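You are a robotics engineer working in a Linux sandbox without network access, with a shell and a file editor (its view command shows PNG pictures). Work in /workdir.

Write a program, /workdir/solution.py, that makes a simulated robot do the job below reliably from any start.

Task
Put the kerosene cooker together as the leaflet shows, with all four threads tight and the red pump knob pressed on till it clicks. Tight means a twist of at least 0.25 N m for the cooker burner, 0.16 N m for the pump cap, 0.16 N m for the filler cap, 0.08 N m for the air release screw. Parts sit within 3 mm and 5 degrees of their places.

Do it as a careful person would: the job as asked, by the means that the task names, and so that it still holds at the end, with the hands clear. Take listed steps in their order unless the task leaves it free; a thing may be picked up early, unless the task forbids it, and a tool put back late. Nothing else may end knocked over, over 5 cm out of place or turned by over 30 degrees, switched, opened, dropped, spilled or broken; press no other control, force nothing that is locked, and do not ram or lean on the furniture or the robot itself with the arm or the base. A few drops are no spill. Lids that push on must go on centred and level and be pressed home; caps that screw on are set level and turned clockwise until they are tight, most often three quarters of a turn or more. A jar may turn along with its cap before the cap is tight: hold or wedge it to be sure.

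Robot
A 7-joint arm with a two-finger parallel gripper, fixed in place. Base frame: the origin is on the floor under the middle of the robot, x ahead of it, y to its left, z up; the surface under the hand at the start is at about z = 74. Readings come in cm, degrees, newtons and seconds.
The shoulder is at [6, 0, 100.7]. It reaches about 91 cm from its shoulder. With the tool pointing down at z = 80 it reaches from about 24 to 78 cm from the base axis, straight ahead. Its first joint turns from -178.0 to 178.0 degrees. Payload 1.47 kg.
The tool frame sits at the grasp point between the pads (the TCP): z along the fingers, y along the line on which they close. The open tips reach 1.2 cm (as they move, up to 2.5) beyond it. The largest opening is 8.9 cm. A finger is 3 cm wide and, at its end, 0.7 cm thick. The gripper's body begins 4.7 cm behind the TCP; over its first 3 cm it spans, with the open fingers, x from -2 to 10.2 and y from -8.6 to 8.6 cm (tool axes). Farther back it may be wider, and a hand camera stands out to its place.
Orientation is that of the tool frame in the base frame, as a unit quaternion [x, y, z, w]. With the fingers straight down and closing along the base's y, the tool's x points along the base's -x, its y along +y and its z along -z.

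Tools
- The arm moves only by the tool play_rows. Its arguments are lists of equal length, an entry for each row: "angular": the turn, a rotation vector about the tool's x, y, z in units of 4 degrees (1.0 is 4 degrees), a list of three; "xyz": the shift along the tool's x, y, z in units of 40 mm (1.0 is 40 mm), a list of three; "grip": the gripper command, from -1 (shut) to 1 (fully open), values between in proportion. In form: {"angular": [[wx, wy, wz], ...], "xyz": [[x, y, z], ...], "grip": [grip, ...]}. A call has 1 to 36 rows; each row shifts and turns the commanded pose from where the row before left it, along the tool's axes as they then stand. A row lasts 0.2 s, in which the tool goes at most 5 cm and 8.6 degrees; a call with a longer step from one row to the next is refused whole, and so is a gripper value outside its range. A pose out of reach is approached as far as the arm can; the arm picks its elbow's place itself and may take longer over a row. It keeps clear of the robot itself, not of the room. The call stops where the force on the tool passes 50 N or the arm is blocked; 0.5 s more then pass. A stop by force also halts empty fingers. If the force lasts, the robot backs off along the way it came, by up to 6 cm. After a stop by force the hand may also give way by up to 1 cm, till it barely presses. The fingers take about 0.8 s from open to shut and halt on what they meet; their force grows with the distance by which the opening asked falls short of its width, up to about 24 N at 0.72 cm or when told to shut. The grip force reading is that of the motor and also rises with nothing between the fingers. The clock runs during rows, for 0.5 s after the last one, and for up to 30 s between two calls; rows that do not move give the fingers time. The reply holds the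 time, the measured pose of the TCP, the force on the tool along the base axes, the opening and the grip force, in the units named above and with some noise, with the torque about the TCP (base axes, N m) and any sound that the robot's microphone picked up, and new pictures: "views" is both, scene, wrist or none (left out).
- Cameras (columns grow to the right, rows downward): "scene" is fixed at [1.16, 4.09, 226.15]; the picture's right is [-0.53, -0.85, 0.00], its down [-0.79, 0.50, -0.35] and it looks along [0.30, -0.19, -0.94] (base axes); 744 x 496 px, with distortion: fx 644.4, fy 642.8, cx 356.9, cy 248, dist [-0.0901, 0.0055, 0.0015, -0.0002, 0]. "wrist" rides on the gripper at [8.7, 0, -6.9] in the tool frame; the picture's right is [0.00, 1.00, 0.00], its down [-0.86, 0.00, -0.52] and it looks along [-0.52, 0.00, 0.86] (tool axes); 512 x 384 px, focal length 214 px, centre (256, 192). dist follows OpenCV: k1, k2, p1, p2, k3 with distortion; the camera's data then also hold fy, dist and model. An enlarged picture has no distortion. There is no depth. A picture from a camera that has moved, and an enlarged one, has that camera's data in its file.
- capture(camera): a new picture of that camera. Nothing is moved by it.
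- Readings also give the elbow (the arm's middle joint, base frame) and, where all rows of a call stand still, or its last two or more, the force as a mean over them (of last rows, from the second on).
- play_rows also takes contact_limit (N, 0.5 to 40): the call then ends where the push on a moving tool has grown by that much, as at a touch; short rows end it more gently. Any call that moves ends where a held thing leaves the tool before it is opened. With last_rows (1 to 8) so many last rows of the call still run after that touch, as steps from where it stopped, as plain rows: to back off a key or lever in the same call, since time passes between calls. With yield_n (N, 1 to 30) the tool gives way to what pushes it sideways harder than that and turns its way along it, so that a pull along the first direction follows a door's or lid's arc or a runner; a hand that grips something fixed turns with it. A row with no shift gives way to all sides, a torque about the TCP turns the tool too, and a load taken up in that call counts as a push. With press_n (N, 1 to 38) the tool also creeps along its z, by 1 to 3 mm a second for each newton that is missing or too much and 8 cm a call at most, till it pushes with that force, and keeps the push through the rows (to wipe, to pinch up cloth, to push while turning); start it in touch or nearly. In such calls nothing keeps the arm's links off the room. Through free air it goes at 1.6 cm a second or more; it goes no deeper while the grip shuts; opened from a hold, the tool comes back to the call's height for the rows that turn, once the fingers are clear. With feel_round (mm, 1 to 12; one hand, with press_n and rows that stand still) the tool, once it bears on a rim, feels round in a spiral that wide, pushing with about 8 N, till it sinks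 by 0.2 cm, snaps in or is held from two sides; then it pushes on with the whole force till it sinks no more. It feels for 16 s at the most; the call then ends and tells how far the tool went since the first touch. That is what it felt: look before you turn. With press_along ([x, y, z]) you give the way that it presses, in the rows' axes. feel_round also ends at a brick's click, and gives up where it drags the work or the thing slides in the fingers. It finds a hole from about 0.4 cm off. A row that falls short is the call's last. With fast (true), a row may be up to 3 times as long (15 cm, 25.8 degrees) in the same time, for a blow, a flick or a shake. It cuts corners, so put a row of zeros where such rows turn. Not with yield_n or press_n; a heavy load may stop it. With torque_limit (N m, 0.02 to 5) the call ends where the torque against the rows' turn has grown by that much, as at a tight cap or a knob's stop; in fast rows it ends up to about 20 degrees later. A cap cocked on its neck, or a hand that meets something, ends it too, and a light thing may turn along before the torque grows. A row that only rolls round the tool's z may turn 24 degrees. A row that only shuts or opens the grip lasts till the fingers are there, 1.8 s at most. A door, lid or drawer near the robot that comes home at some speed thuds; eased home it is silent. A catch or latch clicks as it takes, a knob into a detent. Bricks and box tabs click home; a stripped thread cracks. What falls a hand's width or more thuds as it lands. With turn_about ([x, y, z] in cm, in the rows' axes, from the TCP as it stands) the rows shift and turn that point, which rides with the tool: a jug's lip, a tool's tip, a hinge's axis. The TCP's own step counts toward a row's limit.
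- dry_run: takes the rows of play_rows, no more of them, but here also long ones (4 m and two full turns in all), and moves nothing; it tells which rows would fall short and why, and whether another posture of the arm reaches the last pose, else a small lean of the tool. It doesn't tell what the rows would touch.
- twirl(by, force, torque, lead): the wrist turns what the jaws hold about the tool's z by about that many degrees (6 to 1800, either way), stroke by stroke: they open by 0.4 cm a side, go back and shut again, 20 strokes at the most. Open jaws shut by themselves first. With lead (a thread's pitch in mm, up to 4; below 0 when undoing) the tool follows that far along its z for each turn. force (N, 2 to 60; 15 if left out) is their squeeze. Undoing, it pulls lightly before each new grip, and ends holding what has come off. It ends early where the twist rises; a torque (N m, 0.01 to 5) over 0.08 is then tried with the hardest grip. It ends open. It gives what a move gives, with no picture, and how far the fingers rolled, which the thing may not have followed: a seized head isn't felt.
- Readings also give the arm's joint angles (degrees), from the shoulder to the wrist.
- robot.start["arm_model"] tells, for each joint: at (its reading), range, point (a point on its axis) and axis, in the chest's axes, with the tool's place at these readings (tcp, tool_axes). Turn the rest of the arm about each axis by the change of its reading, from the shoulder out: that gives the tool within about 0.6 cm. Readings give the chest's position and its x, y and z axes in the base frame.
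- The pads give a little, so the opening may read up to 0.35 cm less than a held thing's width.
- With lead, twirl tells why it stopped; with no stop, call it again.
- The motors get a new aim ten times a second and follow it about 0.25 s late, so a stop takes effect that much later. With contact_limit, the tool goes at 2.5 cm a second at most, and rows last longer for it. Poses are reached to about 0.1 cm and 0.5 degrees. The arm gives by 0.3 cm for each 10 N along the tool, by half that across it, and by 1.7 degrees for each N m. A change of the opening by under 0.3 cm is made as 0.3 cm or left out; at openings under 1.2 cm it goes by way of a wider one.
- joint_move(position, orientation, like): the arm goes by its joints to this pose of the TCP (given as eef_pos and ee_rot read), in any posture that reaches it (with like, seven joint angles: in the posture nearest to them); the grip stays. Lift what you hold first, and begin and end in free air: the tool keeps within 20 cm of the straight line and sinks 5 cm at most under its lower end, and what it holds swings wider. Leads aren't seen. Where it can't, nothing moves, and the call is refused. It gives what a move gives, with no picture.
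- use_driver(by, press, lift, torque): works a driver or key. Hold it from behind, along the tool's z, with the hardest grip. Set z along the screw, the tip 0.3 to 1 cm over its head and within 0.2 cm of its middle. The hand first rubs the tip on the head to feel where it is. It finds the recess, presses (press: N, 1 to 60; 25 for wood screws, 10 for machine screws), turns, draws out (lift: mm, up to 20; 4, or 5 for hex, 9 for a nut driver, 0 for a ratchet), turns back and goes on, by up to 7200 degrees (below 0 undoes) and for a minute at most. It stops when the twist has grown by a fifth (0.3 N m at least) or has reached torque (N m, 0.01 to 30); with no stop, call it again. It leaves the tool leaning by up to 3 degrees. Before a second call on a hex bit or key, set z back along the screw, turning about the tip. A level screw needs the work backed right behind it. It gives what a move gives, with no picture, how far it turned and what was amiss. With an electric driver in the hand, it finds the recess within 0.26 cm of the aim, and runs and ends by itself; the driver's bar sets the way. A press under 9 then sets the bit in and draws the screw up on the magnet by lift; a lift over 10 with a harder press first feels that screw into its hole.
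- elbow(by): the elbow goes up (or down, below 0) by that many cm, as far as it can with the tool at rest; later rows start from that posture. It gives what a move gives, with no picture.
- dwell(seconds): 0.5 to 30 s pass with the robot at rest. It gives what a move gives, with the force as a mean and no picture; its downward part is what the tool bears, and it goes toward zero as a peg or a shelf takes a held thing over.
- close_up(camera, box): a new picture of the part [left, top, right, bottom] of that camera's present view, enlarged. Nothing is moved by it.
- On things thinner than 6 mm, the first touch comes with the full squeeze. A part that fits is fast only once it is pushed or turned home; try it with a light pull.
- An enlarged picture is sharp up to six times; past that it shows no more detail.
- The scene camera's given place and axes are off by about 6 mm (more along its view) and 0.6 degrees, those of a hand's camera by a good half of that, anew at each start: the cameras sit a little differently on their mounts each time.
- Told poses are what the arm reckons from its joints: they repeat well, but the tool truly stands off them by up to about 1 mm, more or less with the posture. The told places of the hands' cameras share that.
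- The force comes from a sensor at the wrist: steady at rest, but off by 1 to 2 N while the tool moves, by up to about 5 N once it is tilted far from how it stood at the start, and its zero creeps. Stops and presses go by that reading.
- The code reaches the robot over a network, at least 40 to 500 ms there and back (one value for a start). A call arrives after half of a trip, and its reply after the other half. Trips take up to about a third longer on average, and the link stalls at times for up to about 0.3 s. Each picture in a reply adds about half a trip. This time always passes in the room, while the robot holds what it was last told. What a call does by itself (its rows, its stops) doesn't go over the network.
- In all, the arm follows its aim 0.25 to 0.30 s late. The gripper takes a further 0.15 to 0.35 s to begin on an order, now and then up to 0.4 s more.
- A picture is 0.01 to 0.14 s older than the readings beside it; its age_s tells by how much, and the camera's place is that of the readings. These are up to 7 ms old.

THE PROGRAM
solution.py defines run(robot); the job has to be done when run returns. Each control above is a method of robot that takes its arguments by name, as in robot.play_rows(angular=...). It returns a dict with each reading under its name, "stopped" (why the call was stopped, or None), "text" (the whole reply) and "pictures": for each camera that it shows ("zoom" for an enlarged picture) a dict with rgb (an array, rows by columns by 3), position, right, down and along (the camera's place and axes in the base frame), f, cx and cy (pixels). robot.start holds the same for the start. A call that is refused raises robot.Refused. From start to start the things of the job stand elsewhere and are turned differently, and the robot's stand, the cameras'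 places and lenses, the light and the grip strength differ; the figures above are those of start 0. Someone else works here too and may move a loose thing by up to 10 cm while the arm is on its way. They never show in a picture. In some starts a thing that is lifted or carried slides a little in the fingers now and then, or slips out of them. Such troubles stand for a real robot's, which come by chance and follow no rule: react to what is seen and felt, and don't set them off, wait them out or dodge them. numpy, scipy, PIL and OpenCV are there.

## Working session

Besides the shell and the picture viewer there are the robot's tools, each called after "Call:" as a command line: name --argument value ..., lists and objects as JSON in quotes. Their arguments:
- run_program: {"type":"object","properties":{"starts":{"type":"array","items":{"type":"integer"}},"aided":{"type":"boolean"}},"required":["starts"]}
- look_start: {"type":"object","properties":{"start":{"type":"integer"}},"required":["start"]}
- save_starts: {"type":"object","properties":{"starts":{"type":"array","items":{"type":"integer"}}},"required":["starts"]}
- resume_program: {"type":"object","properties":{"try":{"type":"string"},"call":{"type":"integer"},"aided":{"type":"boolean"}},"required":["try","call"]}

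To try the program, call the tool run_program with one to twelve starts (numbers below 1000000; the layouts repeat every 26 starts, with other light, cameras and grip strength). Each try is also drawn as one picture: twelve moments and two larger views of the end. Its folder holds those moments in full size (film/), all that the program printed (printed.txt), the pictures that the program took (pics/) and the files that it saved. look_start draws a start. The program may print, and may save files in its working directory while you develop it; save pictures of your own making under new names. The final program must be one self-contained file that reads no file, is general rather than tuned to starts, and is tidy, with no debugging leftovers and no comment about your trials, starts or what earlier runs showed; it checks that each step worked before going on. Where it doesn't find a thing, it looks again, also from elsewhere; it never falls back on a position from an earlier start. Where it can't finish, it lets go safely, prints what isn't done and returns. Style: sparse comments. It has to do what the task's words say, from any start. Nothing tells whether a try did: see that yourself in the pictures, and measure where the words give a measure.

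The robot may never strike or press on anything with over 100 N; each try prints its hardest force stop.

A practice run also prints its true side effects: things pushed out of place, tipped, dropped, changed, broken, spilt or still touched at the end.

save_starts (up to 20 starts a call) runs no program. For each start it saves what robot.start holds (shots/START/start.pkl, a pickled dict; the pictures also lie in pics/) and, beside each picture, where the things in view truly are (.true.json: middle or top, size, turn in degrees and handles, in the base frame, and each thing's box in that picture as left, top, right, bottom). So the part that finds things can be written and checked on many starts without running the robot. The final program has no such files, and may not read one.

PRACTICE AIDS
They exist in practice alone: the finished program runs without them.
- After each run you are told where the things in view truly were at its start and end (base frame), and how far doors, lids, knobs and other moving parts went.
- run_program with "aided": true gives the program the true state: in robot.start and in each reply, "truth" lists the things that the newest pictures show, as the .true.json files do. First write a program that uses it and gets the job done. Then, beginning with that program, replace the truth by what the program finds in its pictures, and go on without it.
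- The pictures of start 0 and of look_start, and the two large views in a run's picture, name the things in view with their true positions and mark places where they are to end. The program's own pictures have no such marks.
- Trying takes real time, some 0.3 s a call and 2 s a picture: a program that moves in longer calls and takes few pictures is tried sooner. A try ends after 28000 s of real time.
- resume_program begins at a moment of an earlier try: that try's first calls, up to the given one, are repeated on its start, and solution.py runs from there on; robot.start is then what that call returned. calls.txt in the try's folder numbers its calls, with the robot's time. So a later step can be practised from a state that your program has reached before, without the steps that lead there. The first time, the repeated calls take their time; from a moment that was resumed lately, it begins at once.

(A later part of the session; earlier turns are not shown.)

```bash
cd /workdir && cat src/a_geometry.py src/b_things.py
```

```text
"""Puts the kerosene cooker together in the order of its leaflet. Units: cm, degrees, N."""
import contextlib
import itertools
import re

import cv2
import numpy as np
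from scipy import ndimage
from scipy.optimize import least_squares
from scipy.spatial.transform import Rotation

TABLE = 74.0
UP = np.array([0.0, 0.0, 1.0])


class Trouble(Exception):
    """A step did not work out."""


class Lost(Trouble):
    """A thing is not where it was."""

    def __init__(self, name, how='is not where it was'):
        super().__init__(f'the {name} {how}')
        self.name = name


# ---------------------------------------------------------------- geometry

def turn(axis, degrees):
    c, s = np.cos(np.radians(degrees)), np.sin(np.radians(degrees))
    i, j = {'x': (1, 2), 'y': (2, 0), 'z': (0, 1)}[axis]
    R = np.eye(3)
    R[i, i], R[i, j], R[j, i], R[j, j] = c, -s, s, c
    return R


def pose(position=(0, 0, 0), R=None):
    T = np.eye(4)
    T[:3, 3] = position
    if R is not None:
        T[:3, :3] = R
    return T


def twist(x):
    """The pose of a shift x[:3] and a rotation vector x[3:]."""
    return pose(x[:3], cv2.Rodrigues(np.radians(np.asarray(x[3:6], float)))[0])


def inverse(T):
    return pose(-T[:3, :3].T @ T[:3, 3], T[:3, :3].T)


def apply(T, points):
    return np.asarray(points, float) @ T[:3, :3].T + T[:3, 3]


def raised(T, height):
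    return pose(height * UP) @ T


def standing(x, y, yaw=0.0):
    return pose([x, y, TABLE], turn('z', yaw))


def heading(vector):
    return np.degrees(np.arctan2(vector[1], vector[0]))


def wrap(degrees):
    return (degrees + 180) % 360 - 180


def unit(vector):
    return vector / np.maximum(np.linalg.norm(vector, axis=-1, keepdims=True), 1e-9)


def tilt(T):
    return np.degrees(np.arccos(np.clip(T[2, 2], -1, 1)))


def apart(A, B):
    return np.linalg.norm(A[:2, 3] - B[:2, 3])


def hand_axes(yaw, lean=0.0, sway=0.0):
    """Fingers down, the camera's side towards yaw and lifted by lean, the whole tipped sideways by sway."""
    return turn('z', yaw) @ turn('x', 180 + sway) @ turn('y', lean)


def hand_angles(T):
    yaw, sway = heading(T[:3, 1]) + 90, -np.degrees(np.arcsin(np.clip(T[2, 1], -1, 1)))
    z = turn('x', -sway) @ turn('z', -yaw) @ T[:3, 2]
    return yaw, np.degrees(np.arctan2(z[0], -z[2])), sway


def circle(radius, z, x=0.0, y=0.0):
    t = np.linspace(0, 2 * np.pi, int(np.clip(30 * radius, 24, 60)), endpoint=False)
    return np.c_[x + radius * np.cos(t), y + radius * np.sin(t), z + 0 * t, -np.sin(t), np.cos(t), 0 * t]


def lines(corners, gap=0.15, closed=False):
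    corners = np.array(corners, float)
    samples = []
    for a, b in zip(corners, np.roll(corners, -1, 0) if closed else corners[1:]):
        n = max(1, int(np.linalg.norm(b - a) / gap))
        samples += [np.r_[a + (b - a) * (i + 0.5) / n, unit(b - a)] for i in range(n)]
    return np.array(samples)


def polygon(radius, z, sides, first):
    return lines([turn('z', first + 360 * i / sides) @ [radius, 0, z] for i in range(sides)], closed=True)


def tube(outer, low, high, inner=-1e3):
    return pose([0, 0, -(low + high) / 2]), 'tube', (inner, outer, (high - low) / 2)


def box(low, high):
    low, high = np.array(low, float), np.array(high, float)
    return pose(-(low + high) / 2), 'box', np.abs(high - low) / 2


class Shape:
    """Sharp edges and round flanks to match with pictures, and solids that hide or obstruct."""

    def __init__(self, edges=(), solids=(), flanks=()):
        self.edges = np.vstack([np.zeros((0, 6)), *edges])
        self.solids = list(solids)
        self.flanks = [f if len(f) == 4 else (np.eye(4), *f) for f in flanks]

    def __add__(self, other):
        return Shape([self.edges, other.edges], self.solids + other.solids, self.flanks + other.flanks)

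    def at(self, T):
        edges = np.c_[apply(T, self.edges[:, :3]), self.edges[:, 3:] @ T[:3, :3].T]
        return Shape([edges], [(S @ inverse(T), kind, size) for S, kind, size in self.solids],
                     [(T @ F, *size) for F, *size in self.flanks])

    def distance(self, points):
        nearest = np.full(np.shape(points)[:-1], np.inf)
        for S, kind, size in self.solids:
            q = apply(S, points)
            if kind == 'box':
                d = np.abs(q) - size
            else:
                r = np.hypot(q[..., 0], q[..., 1])
                d = np.stack([np.maximum(size[0] - r, r - size[1]), np.abs(q[..., 2]) - size[2]], -1)
            nearest = np.minimum(nearest, np.linalg.norm(np.maximum(d, 0), axis=-1) + np.minimum(d.max(-1), 0))
        return nearest

    def hides(self, points, eye, near_eye=False):
        """Whether it stands in the line of sight, close to the points or close to the eye."""
        steps = np.r_[0.12, 0.22, 0.35, np.arange(0.5, 3, 0.18), np.arange(3, 16, 0.22 if near_eye else 0.45)][None]
        if near_eye:
            steps = np.maximum(steps, np.linalg.norm(eye - points, axis=1)[:, None] - 20 + steps)
        return (self.distance(points[:, None] + unit(eye - points)[:, None] * steps[..., None]) < -0.025).any(1)

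    def outline(self, eye):
        """Points and tangents of the edges that face the eye."""
        edges = [self.edges]
        for F, radius, low, high in self.flanks:
            e = apply(inverse(F), eye)
            spread = np.degrees(np.arccos(min(1, radius / np.hypot(e[0], e[1]))))
            for side in (-spread, spread):
                R = turn('z', heading(e) + side)
                edges.append(lines(apply(F, [R @ [radius, 0, low], R @ [radius, 0, high]]),
                                   max(0.12, (high - low) / 25)))
        edges = np.vstack(edges)
        return edges[~self.hides(edges[:, :3], eye)]


def revolved(circles, tubes, flanks=()):
    return Shape([circle(*c) for c in circles], [tube(*t) for t in tubes], flanks)


def fourfold(shape):
    return sum((shape.at(pose(R=turn('z', a))) for a in (90, 180, 270)), shape)


def finger_tip(opening):
    """How far the tips stand beyond the TCP: they swing on links 5.5 cm long."""
    return np.sqrt(5.5 ** 2 - (opening / 2 - 0.9) ** 2) - 3.0


def gripper(opening):
    tip, y = finger_tip(opening), opening / 2
    solids = [box([-2.2, -5.2, -16], [2.2, 5.2, -4.5])]
    for s in (-1, 1):
        solids += [box([-1.6, s * (y - 0.03), tip - 4], [1.6, s * (y + 1.0), tip + 0.1]),
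                   box([-1.7, s * (y + 0.3), tip - 5], [1.7, s * (y + 1.8), tip - 2]),
                   box([-1.7, s * min(y, max(1.2, y - 1)), -9], [1.7, s * (y + 4.4), tip - 4.2])]
    return Shape(solids=solids)


def hand_balls(opening):
    """Balls (x, y, z, radius) that wrap the hand, in the tool's frame."""
    tip, y = finger_tip(opening), opening / 2
    balls = [(9.5, 0, -8.1, 2.3), (7, 0, -10.8, 1.2), (5, 0, -13, 1.5),
             (0, 0, -17, 4.3), (0, 0, -21, 4.8), (0, 0, -25, 5)]
    balls += [(-4.3, b, z, 1.6) for b in (-1.6, 0, 1.6) for z in (-9.4, -11.5, -13.5)]
    balls += [(0, b, z, r) for b in (-2.9, 0, 2.9) for z, r in ((-6.8, 2.3), (-10, 2.8), (-13.5, 3.4))]
    for s in (-1, 1):
        balls += [(x, s * (y + r), tip - back, r) for x in (-1.15, -0.4, 0.4, 1.15)
                  for back, r in ((0.35, 0.37), (1.1, 0.42), (2, 0.5), (3, 0.6))]
        balls += [(x, s * (y + 0.9), tip - 4.5, 1.2) for x in (-0.6, 0.6)]
        balls += [(0, s * (y + 1.8), tip - 6.3, 1.6), (0, s * (3.6 + 0.8 * y), -7.3, 1.6)]
    return np.array(balls, float)


# ---------------------------------------------------------------- the things, each with its foot at the origin

CUP = revolved([(2.69, 1.4), (2.49, 1.4), (0.54, 0.28)], [(2.69, 0, 1.4, 2.49), (2.69, 0, 0.28, 0.54)],
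               [(2.7, 0.2, 1.3)])
BURNER = revolved([(0.6, 5.68), (2.9, 4.3), (2.05, 5.8), (2.26, 5.8)],
                  [(2.3, 4.3, 5.8, 2.0), (2.9, 4, 4.3), (0.6, 4.3, 5.68), (1.28, 0, 1.6), (1.1, 2.2, 4)])
WHOLE_BURNER = BURNER + revolved([(1.28, 0), (0.6, 0), (1.28, 1.6), (2.9, 4)], [], [(1.28, 0.1, 1.5), (2.28, 4.5, 5.6)])
INNER_CAP = revolved([(1.0, 2.5), (1.2, 2.3)], [(1.2, 0, 2.3), (1.0, 0, 2.5)], [(1.2, 0.2, 2.2)])
OUTER_CAP = revolved([(1.7, 3.17), (1.9, 2.97)], [(1.9, 0, 2.97), (1.7, 0, 3.17)], [(1.9, 0.2, 2.9)])
WIND_RING = revolved([(2.78, 2.6), (2.38, 2.6)], [(2.78, 0, 2.6, 2.38)], [(2.78, 0.2, 2.5)])
FILLER_CAP = revolved([(1.4, 1.6), (1.6, 1.4)], [(1.6, 0, 1.4), (1.4, 0, 1.6)])
PUMP_CAP = revolved([(0.41, 1.45), (1.56, 1.45)], [(1.56, 0, 1.45, 0.41)])
KNOB = revolved([(1.1, 1.9), (1.3, 1.7), (1.3, 0.05)], [(1.3, 0, 1.7), (1.1, 0, 1.9)], [(1.3, 0.2, 1.6)])
LEG = revolved([(0.2, 14.1), (0.6, 12.8), (0.6, 0.15)], [(0.6, 0, 12.8), (0.4, 12.8, 13.7)],
               [(0.6, 0.5, 12.6), (0.4, 12.9, 13.6)])
SPIGOT = revolved([(0.2, 14.1), (0.6, 12.8)], [(0.6, 0, 12.8), (0.4, 12.8, 13.7)], [(0.4, 12.9, 13.6)])
PLUNGER = revolved([(0.22, 9.8), (0.85, 3.05)], [(0.85, 0, 3.05), (0.34, 3, 9.6)], [(0.34, 3.6, 9.5)])
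WHOLE_PLUNGER = Shape([circle(0.85, 3.05), circle(0.85, 1.5), circle(0.5, 0)], PLUNGER.solids,
                      [(0.85, 0.2, 2.9), (0.33, 3.2, 9.5)])

PAN_SUPPORT = fourfold(Shape(
    [circle(0.46, 1.4, 7.5, 7.5), circle(1.08, 1.4, 7.5, 7.5)]
    + [lines([(x, s * 0.6, 1.4), (x, s * 6.2, 1.4)], 0.5) for x in (7.1, 7.9) for s in (-1, 1)]
    + [lines([(7.9, -0.25, 2), (3.4, -0.25, 2), (3.4, 0.25, 2), (7.9, 0.25, 2)], 0.4)],
    [box([7.1, -7.5, 0], [7.9, 7.5, 1.42]), box([3.4, -0.25, 0.6], [7.9, 0.25, 2])]
) + revolved([], [(1.08, 0, 1.4, 0.46)]).at(pose([7.5, 7.5, 0])))

WING = [(0.82, 1.15), (1.43, 1.64), (1.48, 1.79), (1.48, 2.23), (1.38, 2.48), (1.13, 2.58)]
AIR_SCREW = Shape(
    [circle(0.82, 0), circle(0.42, 0), circle(0.82, 1.1)]
    + [lines([(x, y, z) for x, z in WING] + [(-x, y, z) for x, z in WING[::-1]], 0.1) for y in (-0.25, 0.25)],
    [tube(0.82, 0, 1.1), box([-1.43, -0.25, 1.65], [1.43, 0.25, 2.4]), box([-1.1, -0.25, 1.38], [1.1, 0.25, 2.55]),
     box([-0.8, -0.25, 1], [0.8, 0.25, 2])], [(0.82, 0.05, 1.05)])

LEGS = [f'leg {i + 1}' for i in range(4)]
LEG_HOLES = (-8.0, -2.667, 2.667, 8.0)
HOLDER = Shape([lines([(-10.5, -3, 3.6), (10.5, -3, 3.6), (10.5, 3, 3.6), (-10.5, 3, 3.6)], 0.5, True)],
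               [box([-10.5, -3, 0], [10.5, 3, 3.6])])
BLOCK = Shape([lines([(-2.8, -2.8, 4), (2.8, -2.8, 4), (2.8, 2.8, 4), (-2.8, 2.8, 4)], 0.3, True), circle(0.95, 4)],
              [box([-2.8, -2.8, 0], [2.8, 2.8, 3.75])])
LEAFLET = Shape([lines([(0, -21, 20), (0, -21, 0.3), (0, 21, 0.3), (0, 21, 20)], 0.8)],
                [box([0, -21, 0], [0.5, 21, 29.7])]).at(pose(R=turn('y', 30))) \
    + Shape(solids=[box([0, -21, 0], [18, 21, 1]), box([7, -21, 0], [16, 21, 12])])

# The body's origin is under the burner's stud; x runs to the tank, y to the pump's end of it.
SOCKETS = [(-7.5, -7.5), (-7.5, 7.5), (7.5, -7.5), (7.5, 7.5)]
VALVE, FILLER, PUMP = (17.2, -6.63), (17.2, -0.43), (17.2, 5.97)
STUD = Shape([circle(0.39, 6.87), polygon(1.3, 5.2, 6, 30)], [tube(0.45, 5.2, 6.8), tube(1.12, 0, 5.2)])
SOCKET = revolved([(1.05, 5.13), (0.82, 5.13)], [(1.05, 0, 5.13)])
VALVE_STUD = revolved([(0.2, 12.2)], [(0.25, 11, 12.15), (0.65, 10, 11)], [(0.25, 11.3, 12.1)])
FILLER_NECK = revolved([(1.0, 12.1)], [(1.0, 10, 12.1)])
PUMP_NECK = revolved([(1.2, 12.2), (1.04, 12.2)], [(1.2, 10, 12.2, 1.04)])
FRAME = Shape(solids=[tube(5.1, -9.7, 9.7)]).at(pose([17.2, 0, 5.5], turn('x', 90))) \
    + fourfold(Shape(solids=[box([7.2, -7.5, 0], [7.8, 7.5, 2.6])])) \
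    + Shape(solids=[box([0, -0.4, 2.5], [13, 0.4, 4]), box([-0.9, -7.5, 0], [0.9, 7.5, 1]),
                    box([7.5, -8.5, 0], [22, -6.3, 1]), box([7.5, 6.3, 0], [22, 8.5, 1])])
FITTINGS = [(STUD, (0, 0, 6)), (VALVE_STUD, (*VALVE, 12)), (FILLER_NECK, (*FILLER, 12)), (PUMP_NECK, (*PUMP, 12))] \
    + [(SOCKET, (*s, 5)) for s in SOCKETS]
BODY = sum((shape.at(pose([x, y, 0])) for shape, (x, y, _) in FITTINGS), FRAME)
```

```bash
cd /workdir && cat src/e_arm.py src/f_parts.py
```

```text
# ---------------------------------------------------------------- the arm

CAMERA = pose([8.675, 0, -6.995], np.array([[0, 1, 0], [-0.8558, 0, -0.5173], [-0.5173, 0, 0.8558]]).T)
WIDEST = 8.89
FOREARM = 6.5


def between(A, B, step=4.0, angle=8.0):
    """Evenly spaced poses from A (left out) to B."""
    shift, spin = B[:3, 3] - A[:3, 3], Rotation.from_matrix(A[:3, :3].T @ B[:3, :3]).as_rotvec(degrees=True)
    n = int(max(1, np.ceil(np.linalg.norm(shift) / step), np.ceil(np.linalg.norm(spin) / angle)))
    return [pose(shift * i / n) @ A @ twist(np.r_[0, 0, 0, spin * i / n]) for i in range(1, n + 1)]


class Arm:
    def __init__(self, robot):
        self.robot, self.state = robot, robot.start
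        self.grip, self.resting = 1.0, False
        self.mount = np.zeros(6)
        self.lens = robot.start['pictures']['wrist']
        model = robot.start['arm_model']
        chest = pose(robot.start['chest position'], np.array(robot.start['chest axes']).T)
        self.zero, self.limits = np.array(model['at']), np.array(model['range'])
        self.pivots, self.axes = apply(chest, model['point']), unit(np.array(model['axis']) @ chest[:3, :3].T)
        self.tool = chest @ pose(model['tcp'], np.array(model['tool_axes']).T)
        self.shoulder = self.pivots[1]

    @property
    def pose(self):
        return pose(self.state['eef_pos'], Rotation.from_quat(self.state['ee_rot']).as_matrix())

    @property
    def opening(self):
        return self.state['opening']

    def polar(self, T):
        """Bearing, distance and height of the tool, its yaw from the bearing, its lean and sway."""
        out = T[:3, 3] - self.shoulder
        yaw, lean, sway = hand_angles(T)
        return np.array([heading(out), np.hypot(out[0], out[1]), T[2, 3], wrap(yaw - heading(out)), lean, sway])

    def present(self):
        """polar() of the tool now, its yaw counted the way that the last joint is wound."""
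        now = self.polar(self.pose)
        now[3] = wrap(now[3] + self.state['joint angles'][6]) - self.state['joint angles'][6]
        return now

    def from_polar(self, bearing, distance, height, yaw, lean, sway=0.0):
        x, y, _ = self.shoulder + turn('z', bearing) @ [distance, 0, 0]
        return pose([x, y, height], hand_axes(bearing + yaw, lean, sway))

    def wrist(self, T):
        """The way from the shoulder to the last joint but one, which stands beside the tool's axis."""
        out = T[:3, 3] - 24.67 * T[:3, 2] - self.shoulder
        return out - 7.6 * unit(out - (out @ T[:3, 2]) * T[:3, 2])

    def slack(self, T):
        """By how much the pose lies within the arm's reach."""
        out = self.wrist(T)
        return min(64.9 - np.linalg.norm(out), np.linalg.norm(out) - 18, np.hypot(out[0], out[1]) - 11)

    def drawn_in(self, bearing, distance, *rest):
        """from_polar(), brought as much nearer to the shoulder as the arm's reach demands."""
        while self.slack(self.from_polar(bearing, distance, *rest)) < 0.4 and distance > 45:
            distance -= 0.2
        return self.from_polar(bearing, distance, *rest)

    def forearm(self, T):
        """Centres of balls of FOREARM's radius that wrap the wrist and the forearm."""
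        out = self.wrist(T)
        return self.shoulder + np.array([out - s * (unit(out) - 0.25 * UP) for s in (0, 7, 14)])

    def links(self, joints):
        """The tool's pose, and each joint's point and axis."""
        T, points, axes = np.eye(4), [], []
        for point, axis, angle in zip(self.pivots, self.axes, joints - self.zero):
            points.append(apply(T, point))
            axes.append(T[:3, :3] @ axis)
            T = T @ pose(point) @ twist(np.r_[0, 0, 0, axis * angle]) @ pose(-point)
        return T @ self.tool, np.array(points), np.array(axes)

    def posture(self, T):
        """Joint angles for the pose with the elbow up, or None."""
        bearing, _, _, yaw = self.polar(T)[:4]
        joints = np.array([bearing, 17, 0, 86, 0, 69, -yaw])
        for i in range(50):
            now, points, axes = self.links(joints)
            error = np.r_[T[:3, 3] - now[:3, 3], 20 * cv2.Rodrigues(T[:3, :3] @ now[:3, :3].T)[0].ravel()]
            if i >= 12 and np.linalg.norm(error) < 0.02:
                return joints
            J = np.vstack([np.cross(axes, now[:3, 3] - points).T, 20 * axes.T])
            upright = np.array([0, 0, 1, 0, 0.25, 0, 0]) * (i < 12)
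            step = np.linalg.solve(J.T @ J + np.diag(upright + 0.5), J.T @ error - upright * np.radians(joints))
            joints = joints + np.degrees(step) * min(1, 0.35 / (np.abs(step).max() + 1e-9))
            joints = np.clip(joints, self.limits[:, 0] + 4, self.limits[:, 1] - 4)
        return None

    def call(self, name, **arguments):
        self.state = getattr(self.robot, name)(**arguments)
        self.resting = name == 'dwell'
        return self.state

    def rest(self):
        if not self.resting:
            self.call('dwell', seconds=0.5)

    def follow(self, poses, **options):
        """Plays the poses as rows; returns why it stopped, or None."""
        for first in range(0, len(poses), 36):
            path = [poses[first - 1] if first else self.pose] + poses[first:first + 36]
            steps = [inverse(A) @ B for A, B in zip(path, path[1:])]
            reply = self.call(
                'play_rows', xyz=[(s[:3, 3] / 4).tolist() for s in steps], grip=[self.grip] * len(steps),
                angular=[(Rotation.from_matrix(s[:3, :3]).as_rotvec(degrees=True) / 4).tolist() for s in steps],
                **options)
            if reply['stopped']:
                return reply['stopped'].split(';')[0]
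            if not self.is_at(path[-1], 1.5):
                return 'fell short'
        return None

    def is_at(self, goal, within):
        error = inverse(goal) @ self.pose
        return np.linalg.norm(error[:3, 3]) < within and np.abs(error[:3, :3] - np.eye(3)).max() < within / 10

    def move(self, goal, step, **options):
        return self.follow(between(self.pose, goal, step), **options)

    def rise(self, height, step=2.0):
        """Goes straight up, or as nearly so as the arm reaches."""
        now, n = self.polar(self.pose), int(np.ceil(height / step))
        return self.follow([self.drawn_in(*now + [0, 0, height * (i + 1) / n, 0, 0, 0]) for i in range(n)])

    def edge_to(self, goal):
        """Goes there slowly, ready to stop at a touch."""
        stop = self.move(goal, 0.5, contact_limit=8)
        if stop:
            raise Trouble(f'something is in the way ({stop})')

    def sink_to(self, height, force):
        """Goes down to that height, or until it touches something."""
        return self.move(raised(self.pose, height - self.pose[2, 3]), 0.15, contact_limit=force)

    def settle(self, goal, point=(0, 0, 0), within=0.06):
        """Nudges the tool until the point that rides with it is right over its goal: the joints stick."""
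        for _ in range(4):
            self.rest()
            error = apply(goal, point) - apply(self.pose, point)
            if np.hypot(error[0], error[1]) < within:
                return
            self.move(pose(error * [0.7, 0.7, 0]) @ self.pose, 1.0)

    def open(self, width):
        self.grip = float(np.clip(2 * width / WIDEST - 1, -1, 1))
        self.call('play_rows', angular=[[0, 0, 0]], xyz=[[0, 0, 0]], grip=[self.grip])

    def roll(self, degrees, step, lead=0.0, **options):
        """Turns about the tool's z, clockwise from above, and sinks by lead."""
        n = int(np.ceil(abs(degrees) / step))
        return self.call('play_rows', angular=[[0, 0, degrees / n / 4]] * n, xyz=[[0, 0, lead / n / 4]] * n,
                         grip=[self.grip] * n, **options)['stopped']

    def press(self, force, rows=10, **options):
        """Pushes straight down with that force."""
        return self.call('play_rows', angular=[[0, 0, 0]] * rows, xyz=[[0, 0, 0]] * rows, grip=[self.grip] * rows,
                         press_n=force, press_along=(-self.pose[2, :3]).tolist(), **options)

    def straighten(self):
        """Brings the elbow back up if it has wandered."""
        joints = self.posture(self.pose)
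        if joints is not None and np.abs(joints - self.state['joint angles']).max() > 25:
            with contextlib.suppress(self.robot.Refused):
                if self.pose[2, 3] > TABLE + 30:
                    self.call('joint_move', position=self.state['eef_pos'], orientation=self.state['ee_rot'],
                              like=joints.tolist())
                else:
                    self.call('elbow', by=20)

    def snap(self, *rows):
        """One picture, pieced together from rows of equal close-ups."""
        self.rest()
        tiles = [[self.robot.close_up(camera='wrist', box=[float(b) for b in window])['pictures']['zoom']
                  for window in row] for row in rows]
        data = dict(tiles[0][0], rgb=np.vstack([np.hstack([tile['rgb'] for tile in row]) for row in tiles]))
        tool = np.array([data['right'], data['down'], data['along']]).T @ CAMERA[:3, :3].T
        data['position'] = self.pose[:3, 3] + tool @ CAMERA[:3, 3]
        return Picture(data, self.mount, gripper(self.opening).at(self.pose))

    def overview(self):
        return self.snap(*[[(x, y, x + 160, y + 120) for x in (96, 256)] for y in (0, 120, 240)])

    def look(self, points, margin):
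        """A close-up round the points, or None if they are out of view."""
        q = apply(inverse(self.pose @ CAMERA @ twist(self.mount)), np.reshape(points, (-1, 3)))
        if q[:, 2].min() < 2:
            return None
        size = np.array(self.lens['rgb'].shape[1::-1])
        uv = self.lens['f'] * q[:, :2] / q[:, 2:] + [self.lens['cx'], self.lens['cy']]
        pad = (self.lens['f'] * margin * np.linalg.norm(q, axis=1) / q[:, 2] ** 2)[:, None]
        low, high = np.clip((uv - pad).min(0), 0, size), np.clip((uv + pad).max(0), 0, size)
        if not ((uv.mean(0) > 0) & (uv.mean(0) < size)).all():
            return None
        half = size / 2 * np.clip(((high - low) / size).max(), 1 / 6, 1)
        middle = np.clip((low + high) / 2, half, size - half)
        return self.snap([np.clip(np.r_[middle - half, middle + half], 0, np.r_[size, size])])


# ---------------------------------------------------------------- the parts and their grips

LEANS = (0, 8, 15, 22, 28, 34, -8, -16, -24, 42)
PLAY = 1.6


class Grip:
    """How the fingers take a thing that rests on the table: by that width, opened by play more, at point, their
    lowest corner at the height low. sides are the ways that the hand may face, if it matters; rest is how the thing
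    lies."""

    def __init__(self, width, low, point=(0, 0), sides=None, rest=np.eye(4), leans=LEANS, play=PLAY):
        self.width, self.low, self.point, self.sides, self.rest = width, low, point, sides, rest
        self.leans, self.play = leans, play

    def tool(self, yaw, lean):
        """The tool's pose in the thing's frame."""
        R, aside = hand_axes(yaw, lean), -0.9 * np.clip(lean / 20, -1, 1) if abs(lean) < 45 else -1.45
        height = self.low + (1.45 - abs(aside)) * abs(np.sin(np.radians(lean)))
        return inverse(self.rest) @ pose(np.r_[self.point, height] - R @ [aside, 0, finger_tip(self.width)], R)


class Lie(Looks):
    """A way that a round part lies: tipped by an angle, the point middle of its axis at a height. The fingers
    carry it by its widest place, at that point, or by its ends. Or they take it by width, their rear corner so far
    under and along its axis, and turn it up by flip."""

    def __init__(self, shape, colour, patch, tipped, widest, width, corner, flip=90, roll=0, **options):
        angle, middle, height = tipped
        rest = pose(height * UP, turn('x', angle)) @ pose(-middle * UP)
        _, y, z = apply(rest, [0, -corner[0], corner[1]])
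        rest = rest @ pose(R=turn('z', roll))
        super().__init__(shape, colour, max(height, 0.8), *patch, rest=rest, spin=180 * (angle < 180), **options)
        self.carries = self.across(widest, height) + self.by_ends() if self.spin else [Grip(width, z + 0.2, rest=rest)]
        self.lever = Grip(width, z, (0, y), (90,), rest, (max(58, flip - 38),))
        self.flip = flip

    def across(self, width, height, along=0):
        """Grips across its axis: from above, and swayed round it as far as the table lets the lower finger."""
        reach = width / 2 + 1.1
        sway = min(np.arcsin((height - 0.15) / reach), np.radians(25))
        low = height - min((height - reach * np.sin(sway)) / np.cos(sway), 0.9)
        swayed = [Grip(width, low, (0, along), (90, -90), self.rest @ pose(R=turn('z', a)), LEANS[:4], 0.8)
                  for a in np.degrees([sway, -sway]) if self.shape is not AIR_SCREW]
        return [Grip(width, max(0.12, height - 0.9), (0, along), (90, -90), self.rest)] + swayed

    def by_ends(self):
        _, y, z = apply(self.rest, self.shape.edges[:, :3]).T
        low = max(0.12, min(z[y < y.min() + 0.1].mean(), z[y > y.max() - 0.1].mean()) - 0.6)
        return [Grip(np.ptp(y), low, (0, (y.min() + y.max()) / 2), (0, 180), self.rest)] if np.ptp(y) < 7 else []

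    def flat(self, T):
        """The nearest pose in which it lies so on the table."""
        ground = T @ inverse(self.rest)
        return standing(*ground[:2, 3], heading(ground[:3, 0])) @ self.rest

    def is_flat(self, T):
        points = self.shape.edges[:, :3]
        return np.abs(apply(T, points) - apply(self.flat(T), points))[:, 2].max() < 0.7

    def flip_poses(self, T):
        """The tool's poses that turn the part lying at T up, with its lowest edge on the table."""
        take = T @ self.lever.tool(90, self.lever.leans[0])
        pivot = pose((T @ inverse(self.rest))[:3, 3], take[:3, :3])
        swings = [pivot @ pose(R=turn('y', -a)) @ inverse(pivot) for a in np.linspace(0, self.flip, 17)[1:]]
        return [take] + [raised(S @ take, TABLE - apply(S @ T, self.shape.edges[:, :3])[:, 2].min()) for S in swings]


class Rod(Lie):
    """A long part that lies on the table or across other things, and shows by its shiny shaft. It can also be
    carried by that shaft's width, at the places along."""

    def __init__(self, shape, shaft, width, along, *lie):
        super().__init__(shape, 'shiny', disc(1), *lie)
        self.shaft = shaft
        for place in along:
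            self.carries += self.across(width, apply(self.rest, shaft[1] * UP)[2], place)


def tumbled(shape, colour, radius, bore, height):
    """A cap on its side and upside down."""
    whole = Shape([shape.edges, circle(radius - 0.02, 0), circle(bore, 0)], shape.solids, [(radius, 0.1, height - 0.3)])
    width = 2 * radius
    return [Lie(whole, colour, disc(min(radius, height)), (90, height / 2, radius), width, width,
                (min(radius - 0.12, 2.3), 1.7)),
            Lie(whole, colour, disc(radius), (180, height / 2, height / 2), width, width,
                (min(radius - 1.7, 0.3), height - 0.12))]


class Thread:
    """The twist that is asked, how far it screws down and its pitch, and the grip and stroke that turn it."""

    def __init__(self, twist, depth, pitch, grip=None, stroke=240):
        self.twist, self.depth, self.pitch, self.grip, self.stroke = twist, depth, pitch, grip, stroke
        self.degrees = 360 * depth / pitch


class Part:
    """seat: its foot's place on the body; entry: how far above that it first meets anything; marks: what it
    passes on its way down; symmetry: the turn that leaves it the same; snap: how far it has to be pressed."""

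    def __init__(self, name, shape, grip, seat, entry, marks, symmetry=15, thread=None, snap=0.0):
        self.name, self.shape, self.grip, self.seat = name, shape, grip, pose(seat)
        self.entry, self.marks, self.symmetry, self.thread, self.snap = entry, marks, symmetry, thread, snap
        self.loose = thread.depth if thread else snap
        self.radius = np.hypot(*shape.edges[:, :2].T).max()
        self.height = shape.edges[:, 2].max()

    def lie(self, T):
        """The way that it lies in that pose, or None if it stands."""
        lies = [looks for looks in ANY_LOOKS[self.name] if isinstance(looks, Lie) and tilt(T) > 45]
        return min(lies, key=lambda lie: abs(tilt(lie.rest) - tilt(T)), default=None)

    def carries(self, T):
        """The grips that carry it as it stands or lies in that pose."""
        return self.lie(T).carries if self.lie(T) else [self.grip]

    def balls(self):
        """Balls that wrap it, in its own frame."""
        if self.shape is PAN_SUPPORT:
            return np.array([(*(turn('z', a) @ [7.5, y, 1]), 1.4) for a in (0, 90, 180, 270)
                             for y in np.arange(-7.5, 7, 2.5)])
        r = min(self.radius, 1.0)
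        ring = [turn('z', a) @ [self.radius - r, 0, 0] for a in range(0, 360, 45 if self.radius > 1 else 360)]
        return np.array([(x, y, z, 1.2 * r) for x, y, _ in ring for z in np.arange(0.5 * r, self.height, 1.2)])


PARTS = [
    Part('spirit cup', CUP, Grip(5.4, 0.25), (0, 0, 5.2), 1.7, ['stud']),
    Part('burner', BURNER, Grip(4.6, 4.5), (0, 0, 5.5), 1.4, ['stud'], thread=Thread(0.25, 0.6, 0.15)),
    Part('inner cap', INNER_CAP, Grip(2.4, 1.4), (0, 0, 10.1), 1.3, ['burner']),
    Part('outer cap', OUTER_CAP, Grip(3.8, 1.5), (0, 0, 10.1), 2.6, ['burner']),
    Part('wind ring', WIND_RING, Grip(5.56, 0.8), (0, 0, 9.8), 3.5, ['burner']),
    *[Part(leg, LEG, Grip(1.2, 10.3), (*s, 1.2), 4.0, [f'socket {leg[-1]}']) for leg, s in zip(LEGS, SOCKETS)],
    Part('pan support', PAN_SUPPORT, Grip(0.5, 0.55, (4.85, 0), (0, 180)), (0, 0, 14.0), 1.4, LEGS, 90),
    Part('air screw', AIR_SCREW, Grip(2.96, 1.2, sides=(90, -90)), (*VALVE, 11.2), 1.0, ['valve'],
         thread=Thread(0.08, 0.6, 0.1, Grip(0.5, 1.3), 180)),
    Part('filler cap', FILLER_CAP, Grip(3.2, 0.25), (*FILLER, 11.1), 1.0, ['filler'], thread=Thread(0.16, 0.3, 0.1)),
    Part('plunger', PLUNGER, Grip(0.68, 7.7), (*PUMP, 6.0), 6.2, ['pump']),
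    Part('pump cap', PUMP_CAP, Grip(3.2, 0.25), (*PUMP, 11.2), 4.6, ['plunger', 'pump'], thread=Thread(0.16, 0.3, 0.1)),
    Part('knob', KNOB, Grip(2.6, 0.3), (*PUMP, 14.75), 1.1, ['plunger'], snap=0.2),
]
PART = {part.name: part for part in PARTS}
NECK = Grip(2.0, 10.9)

SHAPES = {'body': BODY, 'holder': HOLDER, 'block': BLOCK, 'leaflet': LEAFLET, **{p.name: p.shape for p in PARTS}}
MARKS = dict(zip(['stud', 'valve', 'filler', 'pump', 'socket 1', 'socket 2', 'socket 3', 'socket 4'], FITTINGS))
STOCK = {'holder': {leg: pose([x, 0, 0.6]) for leg, x in zip(LEGS, LEG_HOLES)}, 'block': {'plunger': pose([0, 0, 0.6])}}

LOOKS = {
    'body': [Looks(BODY, 'green', 6, *slab(5.2, 9.9), 360, (17.2, 0))],
    'leaflet': [Looks(LEAFLET, 'paper', 0, *slab(3, 21.5), 360, (3, 0))],
    'holder': [Looks(HOLDER, 'wood', 3.3, *slab(10.5, 3), 180)],
    'block': [Looks(BLOCK, 'wood', 3.7, *slab(2.8, 2.8), 90)],
    'pan support': [Looks(PAN_SUPPORT, 'steel', 1, PAN_SUPPORT.at(pose([0, 0, -1])), 12, 90)],
    'knob': [Looks(KNOB, 'red', 1.5, *disc(1.3))],
    'burner': [Looks(BURNER, 'brass', 4.5, *disc(2.8))],
    'spirit cup': [Looks(CUP, 'brass', 1, *disc(2.7))],
    'pump cap': [Looks(PUMP_CAP, 'brass', 1.2, *disc(1.6))],
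    'air screw': [Looks(AIR_SCREW, 'brass', 1.3, *disc(1.0), spin=90),
                  Lie(AIR_SCREW, 'brass', disc(1.2), (112, 2.05, 0.44), 2.96, 2.96, (0.39, 2), 96, centre=(0, 0.7))],
    'wind ring': [Looks(WIND_RING, 'steel', 1.8, *disc(2.8))],
    'outer cap': [Looks(OUTER_CAP, 'steel', 2.5, *disc(1.9))],
    'filler cap': [Looks(FILLER_CAP, 'steel', 1.2, *disc(1.6))],
    'inner cap': [Looks(INNER_CAP, 'steel', 2, *disc(1.2))],
}
FALLEN = {
    **dict.fromkeys(LEGS, [Looks(LEG, 'shiny', 13.3, *disc(0.5)),
                           Rod(LEG, (0, 14.1), 1.2, (3, -3, 5.5, -4.5), (90, 7, 0.6), 1.2, 1.2, (0.48, 8))]),
    'plunger': [Looks(PLUNGER, 'brass', 2.8, *disc(0.85)),
                Rod(WHOLE_PLUNGER, (3, 9.8), 0.68, (-3, -6), (91, 2.25, 0.84), 1.7, 1.7, (0.7, 2.2), 91)],
    'burner': [Lie(WHOLE_BURNER, 'brass', disc(2.6), (67.5, 4.15, 2.76), 5.8, 4.6, (1.45, 4.95), 67.5, centre=(0, 0.5)),
               Lie(WHOLE_BURNER, 'brass', disc(2.6), (111, 4.15, 2.76), 5.8, 4.6, (1.45, 6.8), 42, centre=(0, 0.5)),
               Lie(WHOLE_BURNER, 'brass', disc(2.8), (180, 4.15, 1.65), 5.8, 2.56, (0.3, 1.6), 100)],
    'air screw': [Lie(AIR_SCREW, 'brass', disc(1.2), (90, 2.05, 0.83), 2.96, 2.96, (0.7, 2), 80, centre=(0, 0.7)),
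                  Lie(AIR_SCREW, 'brass', disc(1.2), (69, 0.55, 0.96), 1.64, 1.64, (0.9, 0.75), 69, 90)],
    'spirit cup': tumbled(CUP, 'brass', 2.7, 0.7, 1.4),
    'inner cap': tumbled(INNER_CAP, 'steel', 1.2, 0.9, 2.5),
    'outer cap': tumbled(OUTER_CAP, 'steel', 1.9, 1.48, 3.17),
    'wind ring': tumbled(WIND_RING, 'steel', 2.78, 2.38, 2.6)[:1],
    'filler cap': tumbled(FILLER_CAP, 'steel', 1.6, 1.22, 1.6),
    'pump cap': tumbled(PUMP_CAP, 'brass', 1.6, 1.32, 1.45),
    'knob': tumbled(KNOB, 'red', 1.3, 0.5, 1.9),
}
ANY_LOOKS = {name: LOOKS.get(name, []) + FALLEN.get(name, []) for name in SHAPES}
ALIKE = [['body'], ['leaflet'], ['holder'], ['block'], ['pan support'], ['knob'], LEGS, ['plunger'],
         ['burner', 'spirit cup', 'pump cap', 'air screw'], ['wind ring', 'outer cap', 'filler cap', 'inner cap']]
```

```bash
cd /workdir && cat src/g_scene.py
```

```text
# ---------------------------------------------------------------- where things are, and the ways between them

class Scene:
    def __init__(self, arm):
        self.arm = arm
        self.where = {}
        self.carrier = {}
        self.load = self.grip = None
        self.tint = self.inland = None
        self.failed, self.empty = [], Shape()

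    def scenery(self, *left_out):
        places = {**self.where, self.load[0].name: self.held_pose()} if self.load else self.where
        return sum((SHAPES[name].at(T) for name, T in places.items() if name not in left_out), Shape())

    def carried_by(self, name):
        return [rider for rider, carrier in self.carrier.items() if carrier == name]

    def place(self, name, T):
        """Notes where a thing is; what it carries goes with it."""
        if name in self.where:
            for rider in self.carried_by(name):
                self.where[rider] = T @ inverse(self.where[name]) @ self.where[rider]
        else:
            for rider, seat in STOCK.get(name, {}).items():
                self.where[rider], self.carrier[rider] = T @ seat, name
        self.where[name] = T

    def held_pose(self):
        return self.arm.pose @ self.load[1]

    def release(self, T):
        self.where[self.load[0].name], self.load = T, None
        self.arm.open(self.arm.opening + 1.2)

    def still_held(self, landed=False):
        """Checks the grip. A part that has only turned in the fingers is not let go in the air."""
        if not self.load or self.arm.opening > max(0.2, self.grip.width - 0.6):
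            return
        part, grip = self.load[0], self.grip
        self.arm.rest()
        if landed or self.arm.opening < 0.2:
            self.release(self.held_pose())
            raise Lost(part.name)
        self.grip = Grip(self.arm.opening, 0)
        if grip is part.grip:
            raise Trouble(f'the {part.name} has turned in the fingers')

    # ---- room to move

    def room(self, poses, balls, scenery):
        """For each pose of the tool, the least gap from the scenery to the balls and the forearm."""
        points = np.array([np.vstack([apply(T, balls[:, :3]), self.arm.forearm(T)]) for T in poses])
        return (scenery.distance(points) - np.r_[balls[:, 3], [FOREARM] * 3]).min(1)

    def gaps(self, tools, opening, scenery):
        """The same for a hand that comes straight down to each of those poses."""
        return np.min([self.room([raised(T, h) for T in tools], hand_balls(opening), scenery)
                       for h in np.arange(0, 14, 1.5)], 0)

    def best_tool(self, tools, opening, scenery, lift):
        """Of these poses of the tool, the one with most room and reach up to lift above it, and its worth."""
        arm = self.arm
        rated = [(min(arm.slack(T), arm.slack(raised(T, lift))), abs(arm.polar(T)[3]), T) for T in tools]
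        rated = [(slack, yaw, T) for slack, yaw, T in rated if slack > 0.7 and yaw < 160 and tilt(T) > 133]
        if not rated:
            return -np.inf, None
        worth = [6 * min(gap - 0.3, 0) + min(gap, 1.5) + 0.3 * min(slack, 3) - yaw / 300
                 - 3 * sum(apart(T, F) < 1 and abs(T[:3, 1] @ F[:3, 1]) > 0.9 for F in self.failed)
                 for gap, (slack, yaw, T) in zip(self.gaps([T for _, _, T in rated], opening, scenery), rated)]
        return max(worth), rated[int(np.argmax(worth))][2]

    def plan_put(self, part, tool, opening, seat, symmetry):
        """The best pose of the tool that stands the part on the seat, and its worth."""
        nested = {name for name in self.carried_by('body') if apart(self.where[name], seat) < 1} - {'pan support'}
        return self.best_tool([seat @ pose(R=turn('z', a)) @ tool for a in range(0, 360, symmetry)],
                              opening + 1.2, self.scenery(part.name, *nested), part.entry + 5)

    def plan(self, part, grips, seat, symmetry):
        """The grip, and the tool's pose at the part, with which it is best brought to the seat."""
        here, best = self.where[part.name], (-np.inf, None, None)
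        for grip in grips:
            step = 360 if grip.sides and grip.point[0] == 0 else part.symmetry
            repeats = [here @ pose(R=turn('z', a)) for a in range(0, 360, step)]
            for lean in grip.leans:
                for side in grip.sides or (0,):
                    tool = grip.tool(side, lean)
                    worth, take = self.best_tool([R @ tool for R in repeats], grip.width + min(grip.play, 1.2),
                                                 self.scenery(part.name), max(7, part.entry + 2))
                    worth += self.plan_put(part, tool, grip.width, seat, symmetry)[0]
                    worth -= abs(lean) / 12 + abs(grip.point[1]) / 5 + 2 * (PLAY - grip.play)
                    if worth > best[0]:
                        best = worth, grip, take
                if best[0] > 3.6:
                    return best[1:]
        if best[1] is None:
            self.empty += part.shape.at(here)
            raise Lost(part.name, 'seems to be out of reach')
        return best[1:]

    def bulk(self):
        """Balls that wrap the hand and its load, and the scenery without that load."""
        balls = hand_balls(self.arm.opening)
        if not self.load:
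            return balls, self.scenery()
        part, held = self.load
        return np.vstack([balls, np.c_[apply(held, part.balls()[:, :3]), part.balls()[:, 3]]]), self.scenery(part.name)

    def from_edge(self, T):
        """How far that place lies within the table's edge."""
        return self.inland[cell(T[:3, 3])]

    def way_round(self, a, b, inward, balls, scenery):
        """Poses up from a, round the shoulder and down to b. A load is carried no higher than it has to be."""
        length = np.hypot(np.radians(b[0] - a[0]) * max(a[1], b[1]), b[1] - a[1]) + 2 * abs(inward)
        n = int(np.ceil(max(1, length / 2.8, (abs(b[0] - a[0] + b[3] - a[3]) + np.abs(b - a)[4:].sum()) / 7.5)))
        track = np.linspace(a, b, n + 1) - np.outer(np.sin(np.linspace(0, np.pi, n + 1)), [0, inward, 0, 0, 0, 0])
        track[:, 2], track[-1, 2], blocked = a[2], max(a[2], b[2]), np.arange(n + 1)
        while len(blocked) and track[blocked, 2].max() < 122:
            blocked = blocked[self.room([self.arm.drawn_in(*p) for p in track[blocked]], balls, scenery) < 2]
            track[blocked, 2] += 2
        track[:, 2] = [max(track[:, 2] - np.abs(np.arange(n + 1) - i) * (3 if self.load else 0)) for i in range(n + 1)]
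        up, down = ([np.r_[end[:2], z, end[3:]] for z in np.arange(end[2] + 3, top, 3)]
                    for end, top in ((a, track[0, 2]), (b, track[-1, 2])))
        return [self.arm.drawn_in(*p) for p in (*up, *track, *down[::-1])]

    def route(self, goal):
        """The lowest clear way to the goal; with a load it keeps over the table."""
        arm, (balls, scenery) = self.arm, self.bulk()

        def worth(way):
            edge = min(self.from_edge(T) for T in way) if self.load else 6
            return 6 * min(self.room(way, balls, scenery).min(), 1.8) + 30 * min(min(map(arm.slack, way)), 0.3) \
                + 2 * min(edge, 6) - np.mean([T[2, 3] for T in way]) / 2 - len(way) / 3

        way = max((self.way_round(arm.present(), arm.polar(goal), inward, balls, scenery) for inward in (0, 8, 16)),
                  key=worth)
        stops = [arm.pose, *way, goal]
        return [T for A, B in zip(stops, stops[1:]) if np.abs(A - B).max() > 1e-3 for T in between(A, B)]

    def travel(self, goal):
        for _ in range(3):
            way, landing = self.route(goal), []
            while len(way) > 1 and way[-1][2, 3] < min(way[-2][2, 3] - 0.1, TABLE + 28):
                landing.insert(0, way.pop())
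            stop = self.arm.follow(way) or self.arm.follow(landing, contact_limit=10)
            self.still_held()
            if stop and not re.search('fell short|left the tool', stop):
                raise Trouble(f'stopped on the way ({stop})')
            self.arm.straighten()
            if self.arm.is_at(goal, 0.6):
                return
        raise Trouble('the arm does not get to its goal')

    # ---- looking

    def overview(self):
        picture = self.arm.overview()
        if self.load:
            picture.hand += self.load[0].shape.at(self.held_pose())
        return picture

    def peer(self, T, height, aside=0):
        """Takes the camera to where it looks down on that place from about that height."""
        bearing, distance = self.arm.polar(T)[:2]
        near = np.clip(distance - max(0, height - 24), 33, 62)
        self.travel(self.arm.drawn_in(bearing + aside, near, TABLE + height, 0, np.clip(1.6 * (distance - near), 0, 25)))

    def sweep(self, distance=52, height=118, lean=25):
        """Overviews round the arm, as far as the table goes."""
        survey, first = Survey(self.tint), self.arm.present()[0]
        for step in (30, -30):
            bearing = first
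            while step > 0 and not survey.views or self.goes_on(survey, bearing + 0.8 * step):
                bearing += step if survey.views else 0
                self.travel(self.arm.from_polar(bearing, distance, height, 0, lean))
                survey.add(self.overview())
        self.tint = survey.table
        return survey

    def goes_on(self, survey, bearing):
        ray = self.arm.shoulder[:2] + np.outer(np.arange(30, 86), turn('z', bearing)[:2, 0])
        return abs(bearing) < 150 and survey.share('bare', 0, ray[None]).sum() > 6

    def note(self, survey, names, catalogue=LOOKS, barred=Shape()):
        """Notes the named things that the survey shows, and gives those that it does not."""
        missing = []
        for group in ALIKE:
            wanted = [name for name in group if name in names]
            if wanted:
                loads = {name: sum((SHAPES[rider].at(inverse(self.where[name]) @ self.where[rider])
                                    for rider in self.carried_by(name)), Shape()) for name in wanted}
                others = self.scenery(*wanted, *[rider for name in wanted for rider in self.carried_by(name)])
                found = survey.find(loads, others + barred, catalogue, self.where)
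                for name, T in found.items():
                    if name == 'holder' and name in self.where and T[:3, 0] @ self.where[name][:3, 0] < 0:
                        T = T @ pose(R=turn('z', 180))
                    self.place(name, T)
                missing += [name for name in wanted if name not in found]
        return missing

    def seek(self, names, catalogue=LOOKS, barred=Shape()):
        """Looks for things near where they last were, then all over the table from several distances."""
        if names[0] in self.where:
            survey = Survey(self.tint)
            for height, aside in ((36, -10), (36, 10), (26, 0))[:3 if catalogue[names[0]][-1].shaft else 2]:
                self.peer(self.where[names[0]] @ inverse(catalogue[names[0]][0].offset), height, aside)
                survey.add(self.overview())
            names = self.note(survey, names, catalogue, barred)
        for view in ((52, 118, 25), (62, 108, 20), (36, 112, 25)):
            if names:
                names = self.note(self.sweep(*view), names, catalogue, barred)
        if names:
            raise Trouble(f'not found: {", ".join(names)}')

    def calibrate(self):
        """Finds the hand camera's true seat, and the body exactly."""
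        arm, body, pictures = self.arm, self.where['body'], []
        bearing, distance = arm.polar(body @ pose([5, 0, 0]))[:2]
        for aside, yaw in ((12, 0), (12, 115), (-12, -115)):
            self.travel(arm.from_polar(bearing + aside, np.clip(distance, 35, 60), TABLE + 31, yaw, 0))
            for fitting in FITTINGS:
                picture = arm.look(apply(body, fitting[1]), 3.2)
                if picture is not None:
                    pictures.append((picture, fitting))
        mount, body = calibrate(pictures, body)
        if np.abs(mount).max() > 2:
            raise Trouble('the views of the body do not agree')
        arm.mount = mount
        self.place('body', body)

    def sight(self, shape, T, span, owner, **options):
        """Takes a close-up of the shape, which belongs to the thing named owner, and fits it."""
        picture = self.arm.look(apply(T, shape.edges[:, :3]), 0.3 + max(span[:2]))
        if picture is None:
            return Match([], shape, T, span)
        return locate([picture], shape, T, span, others=self.scenery(owner), **options)
```

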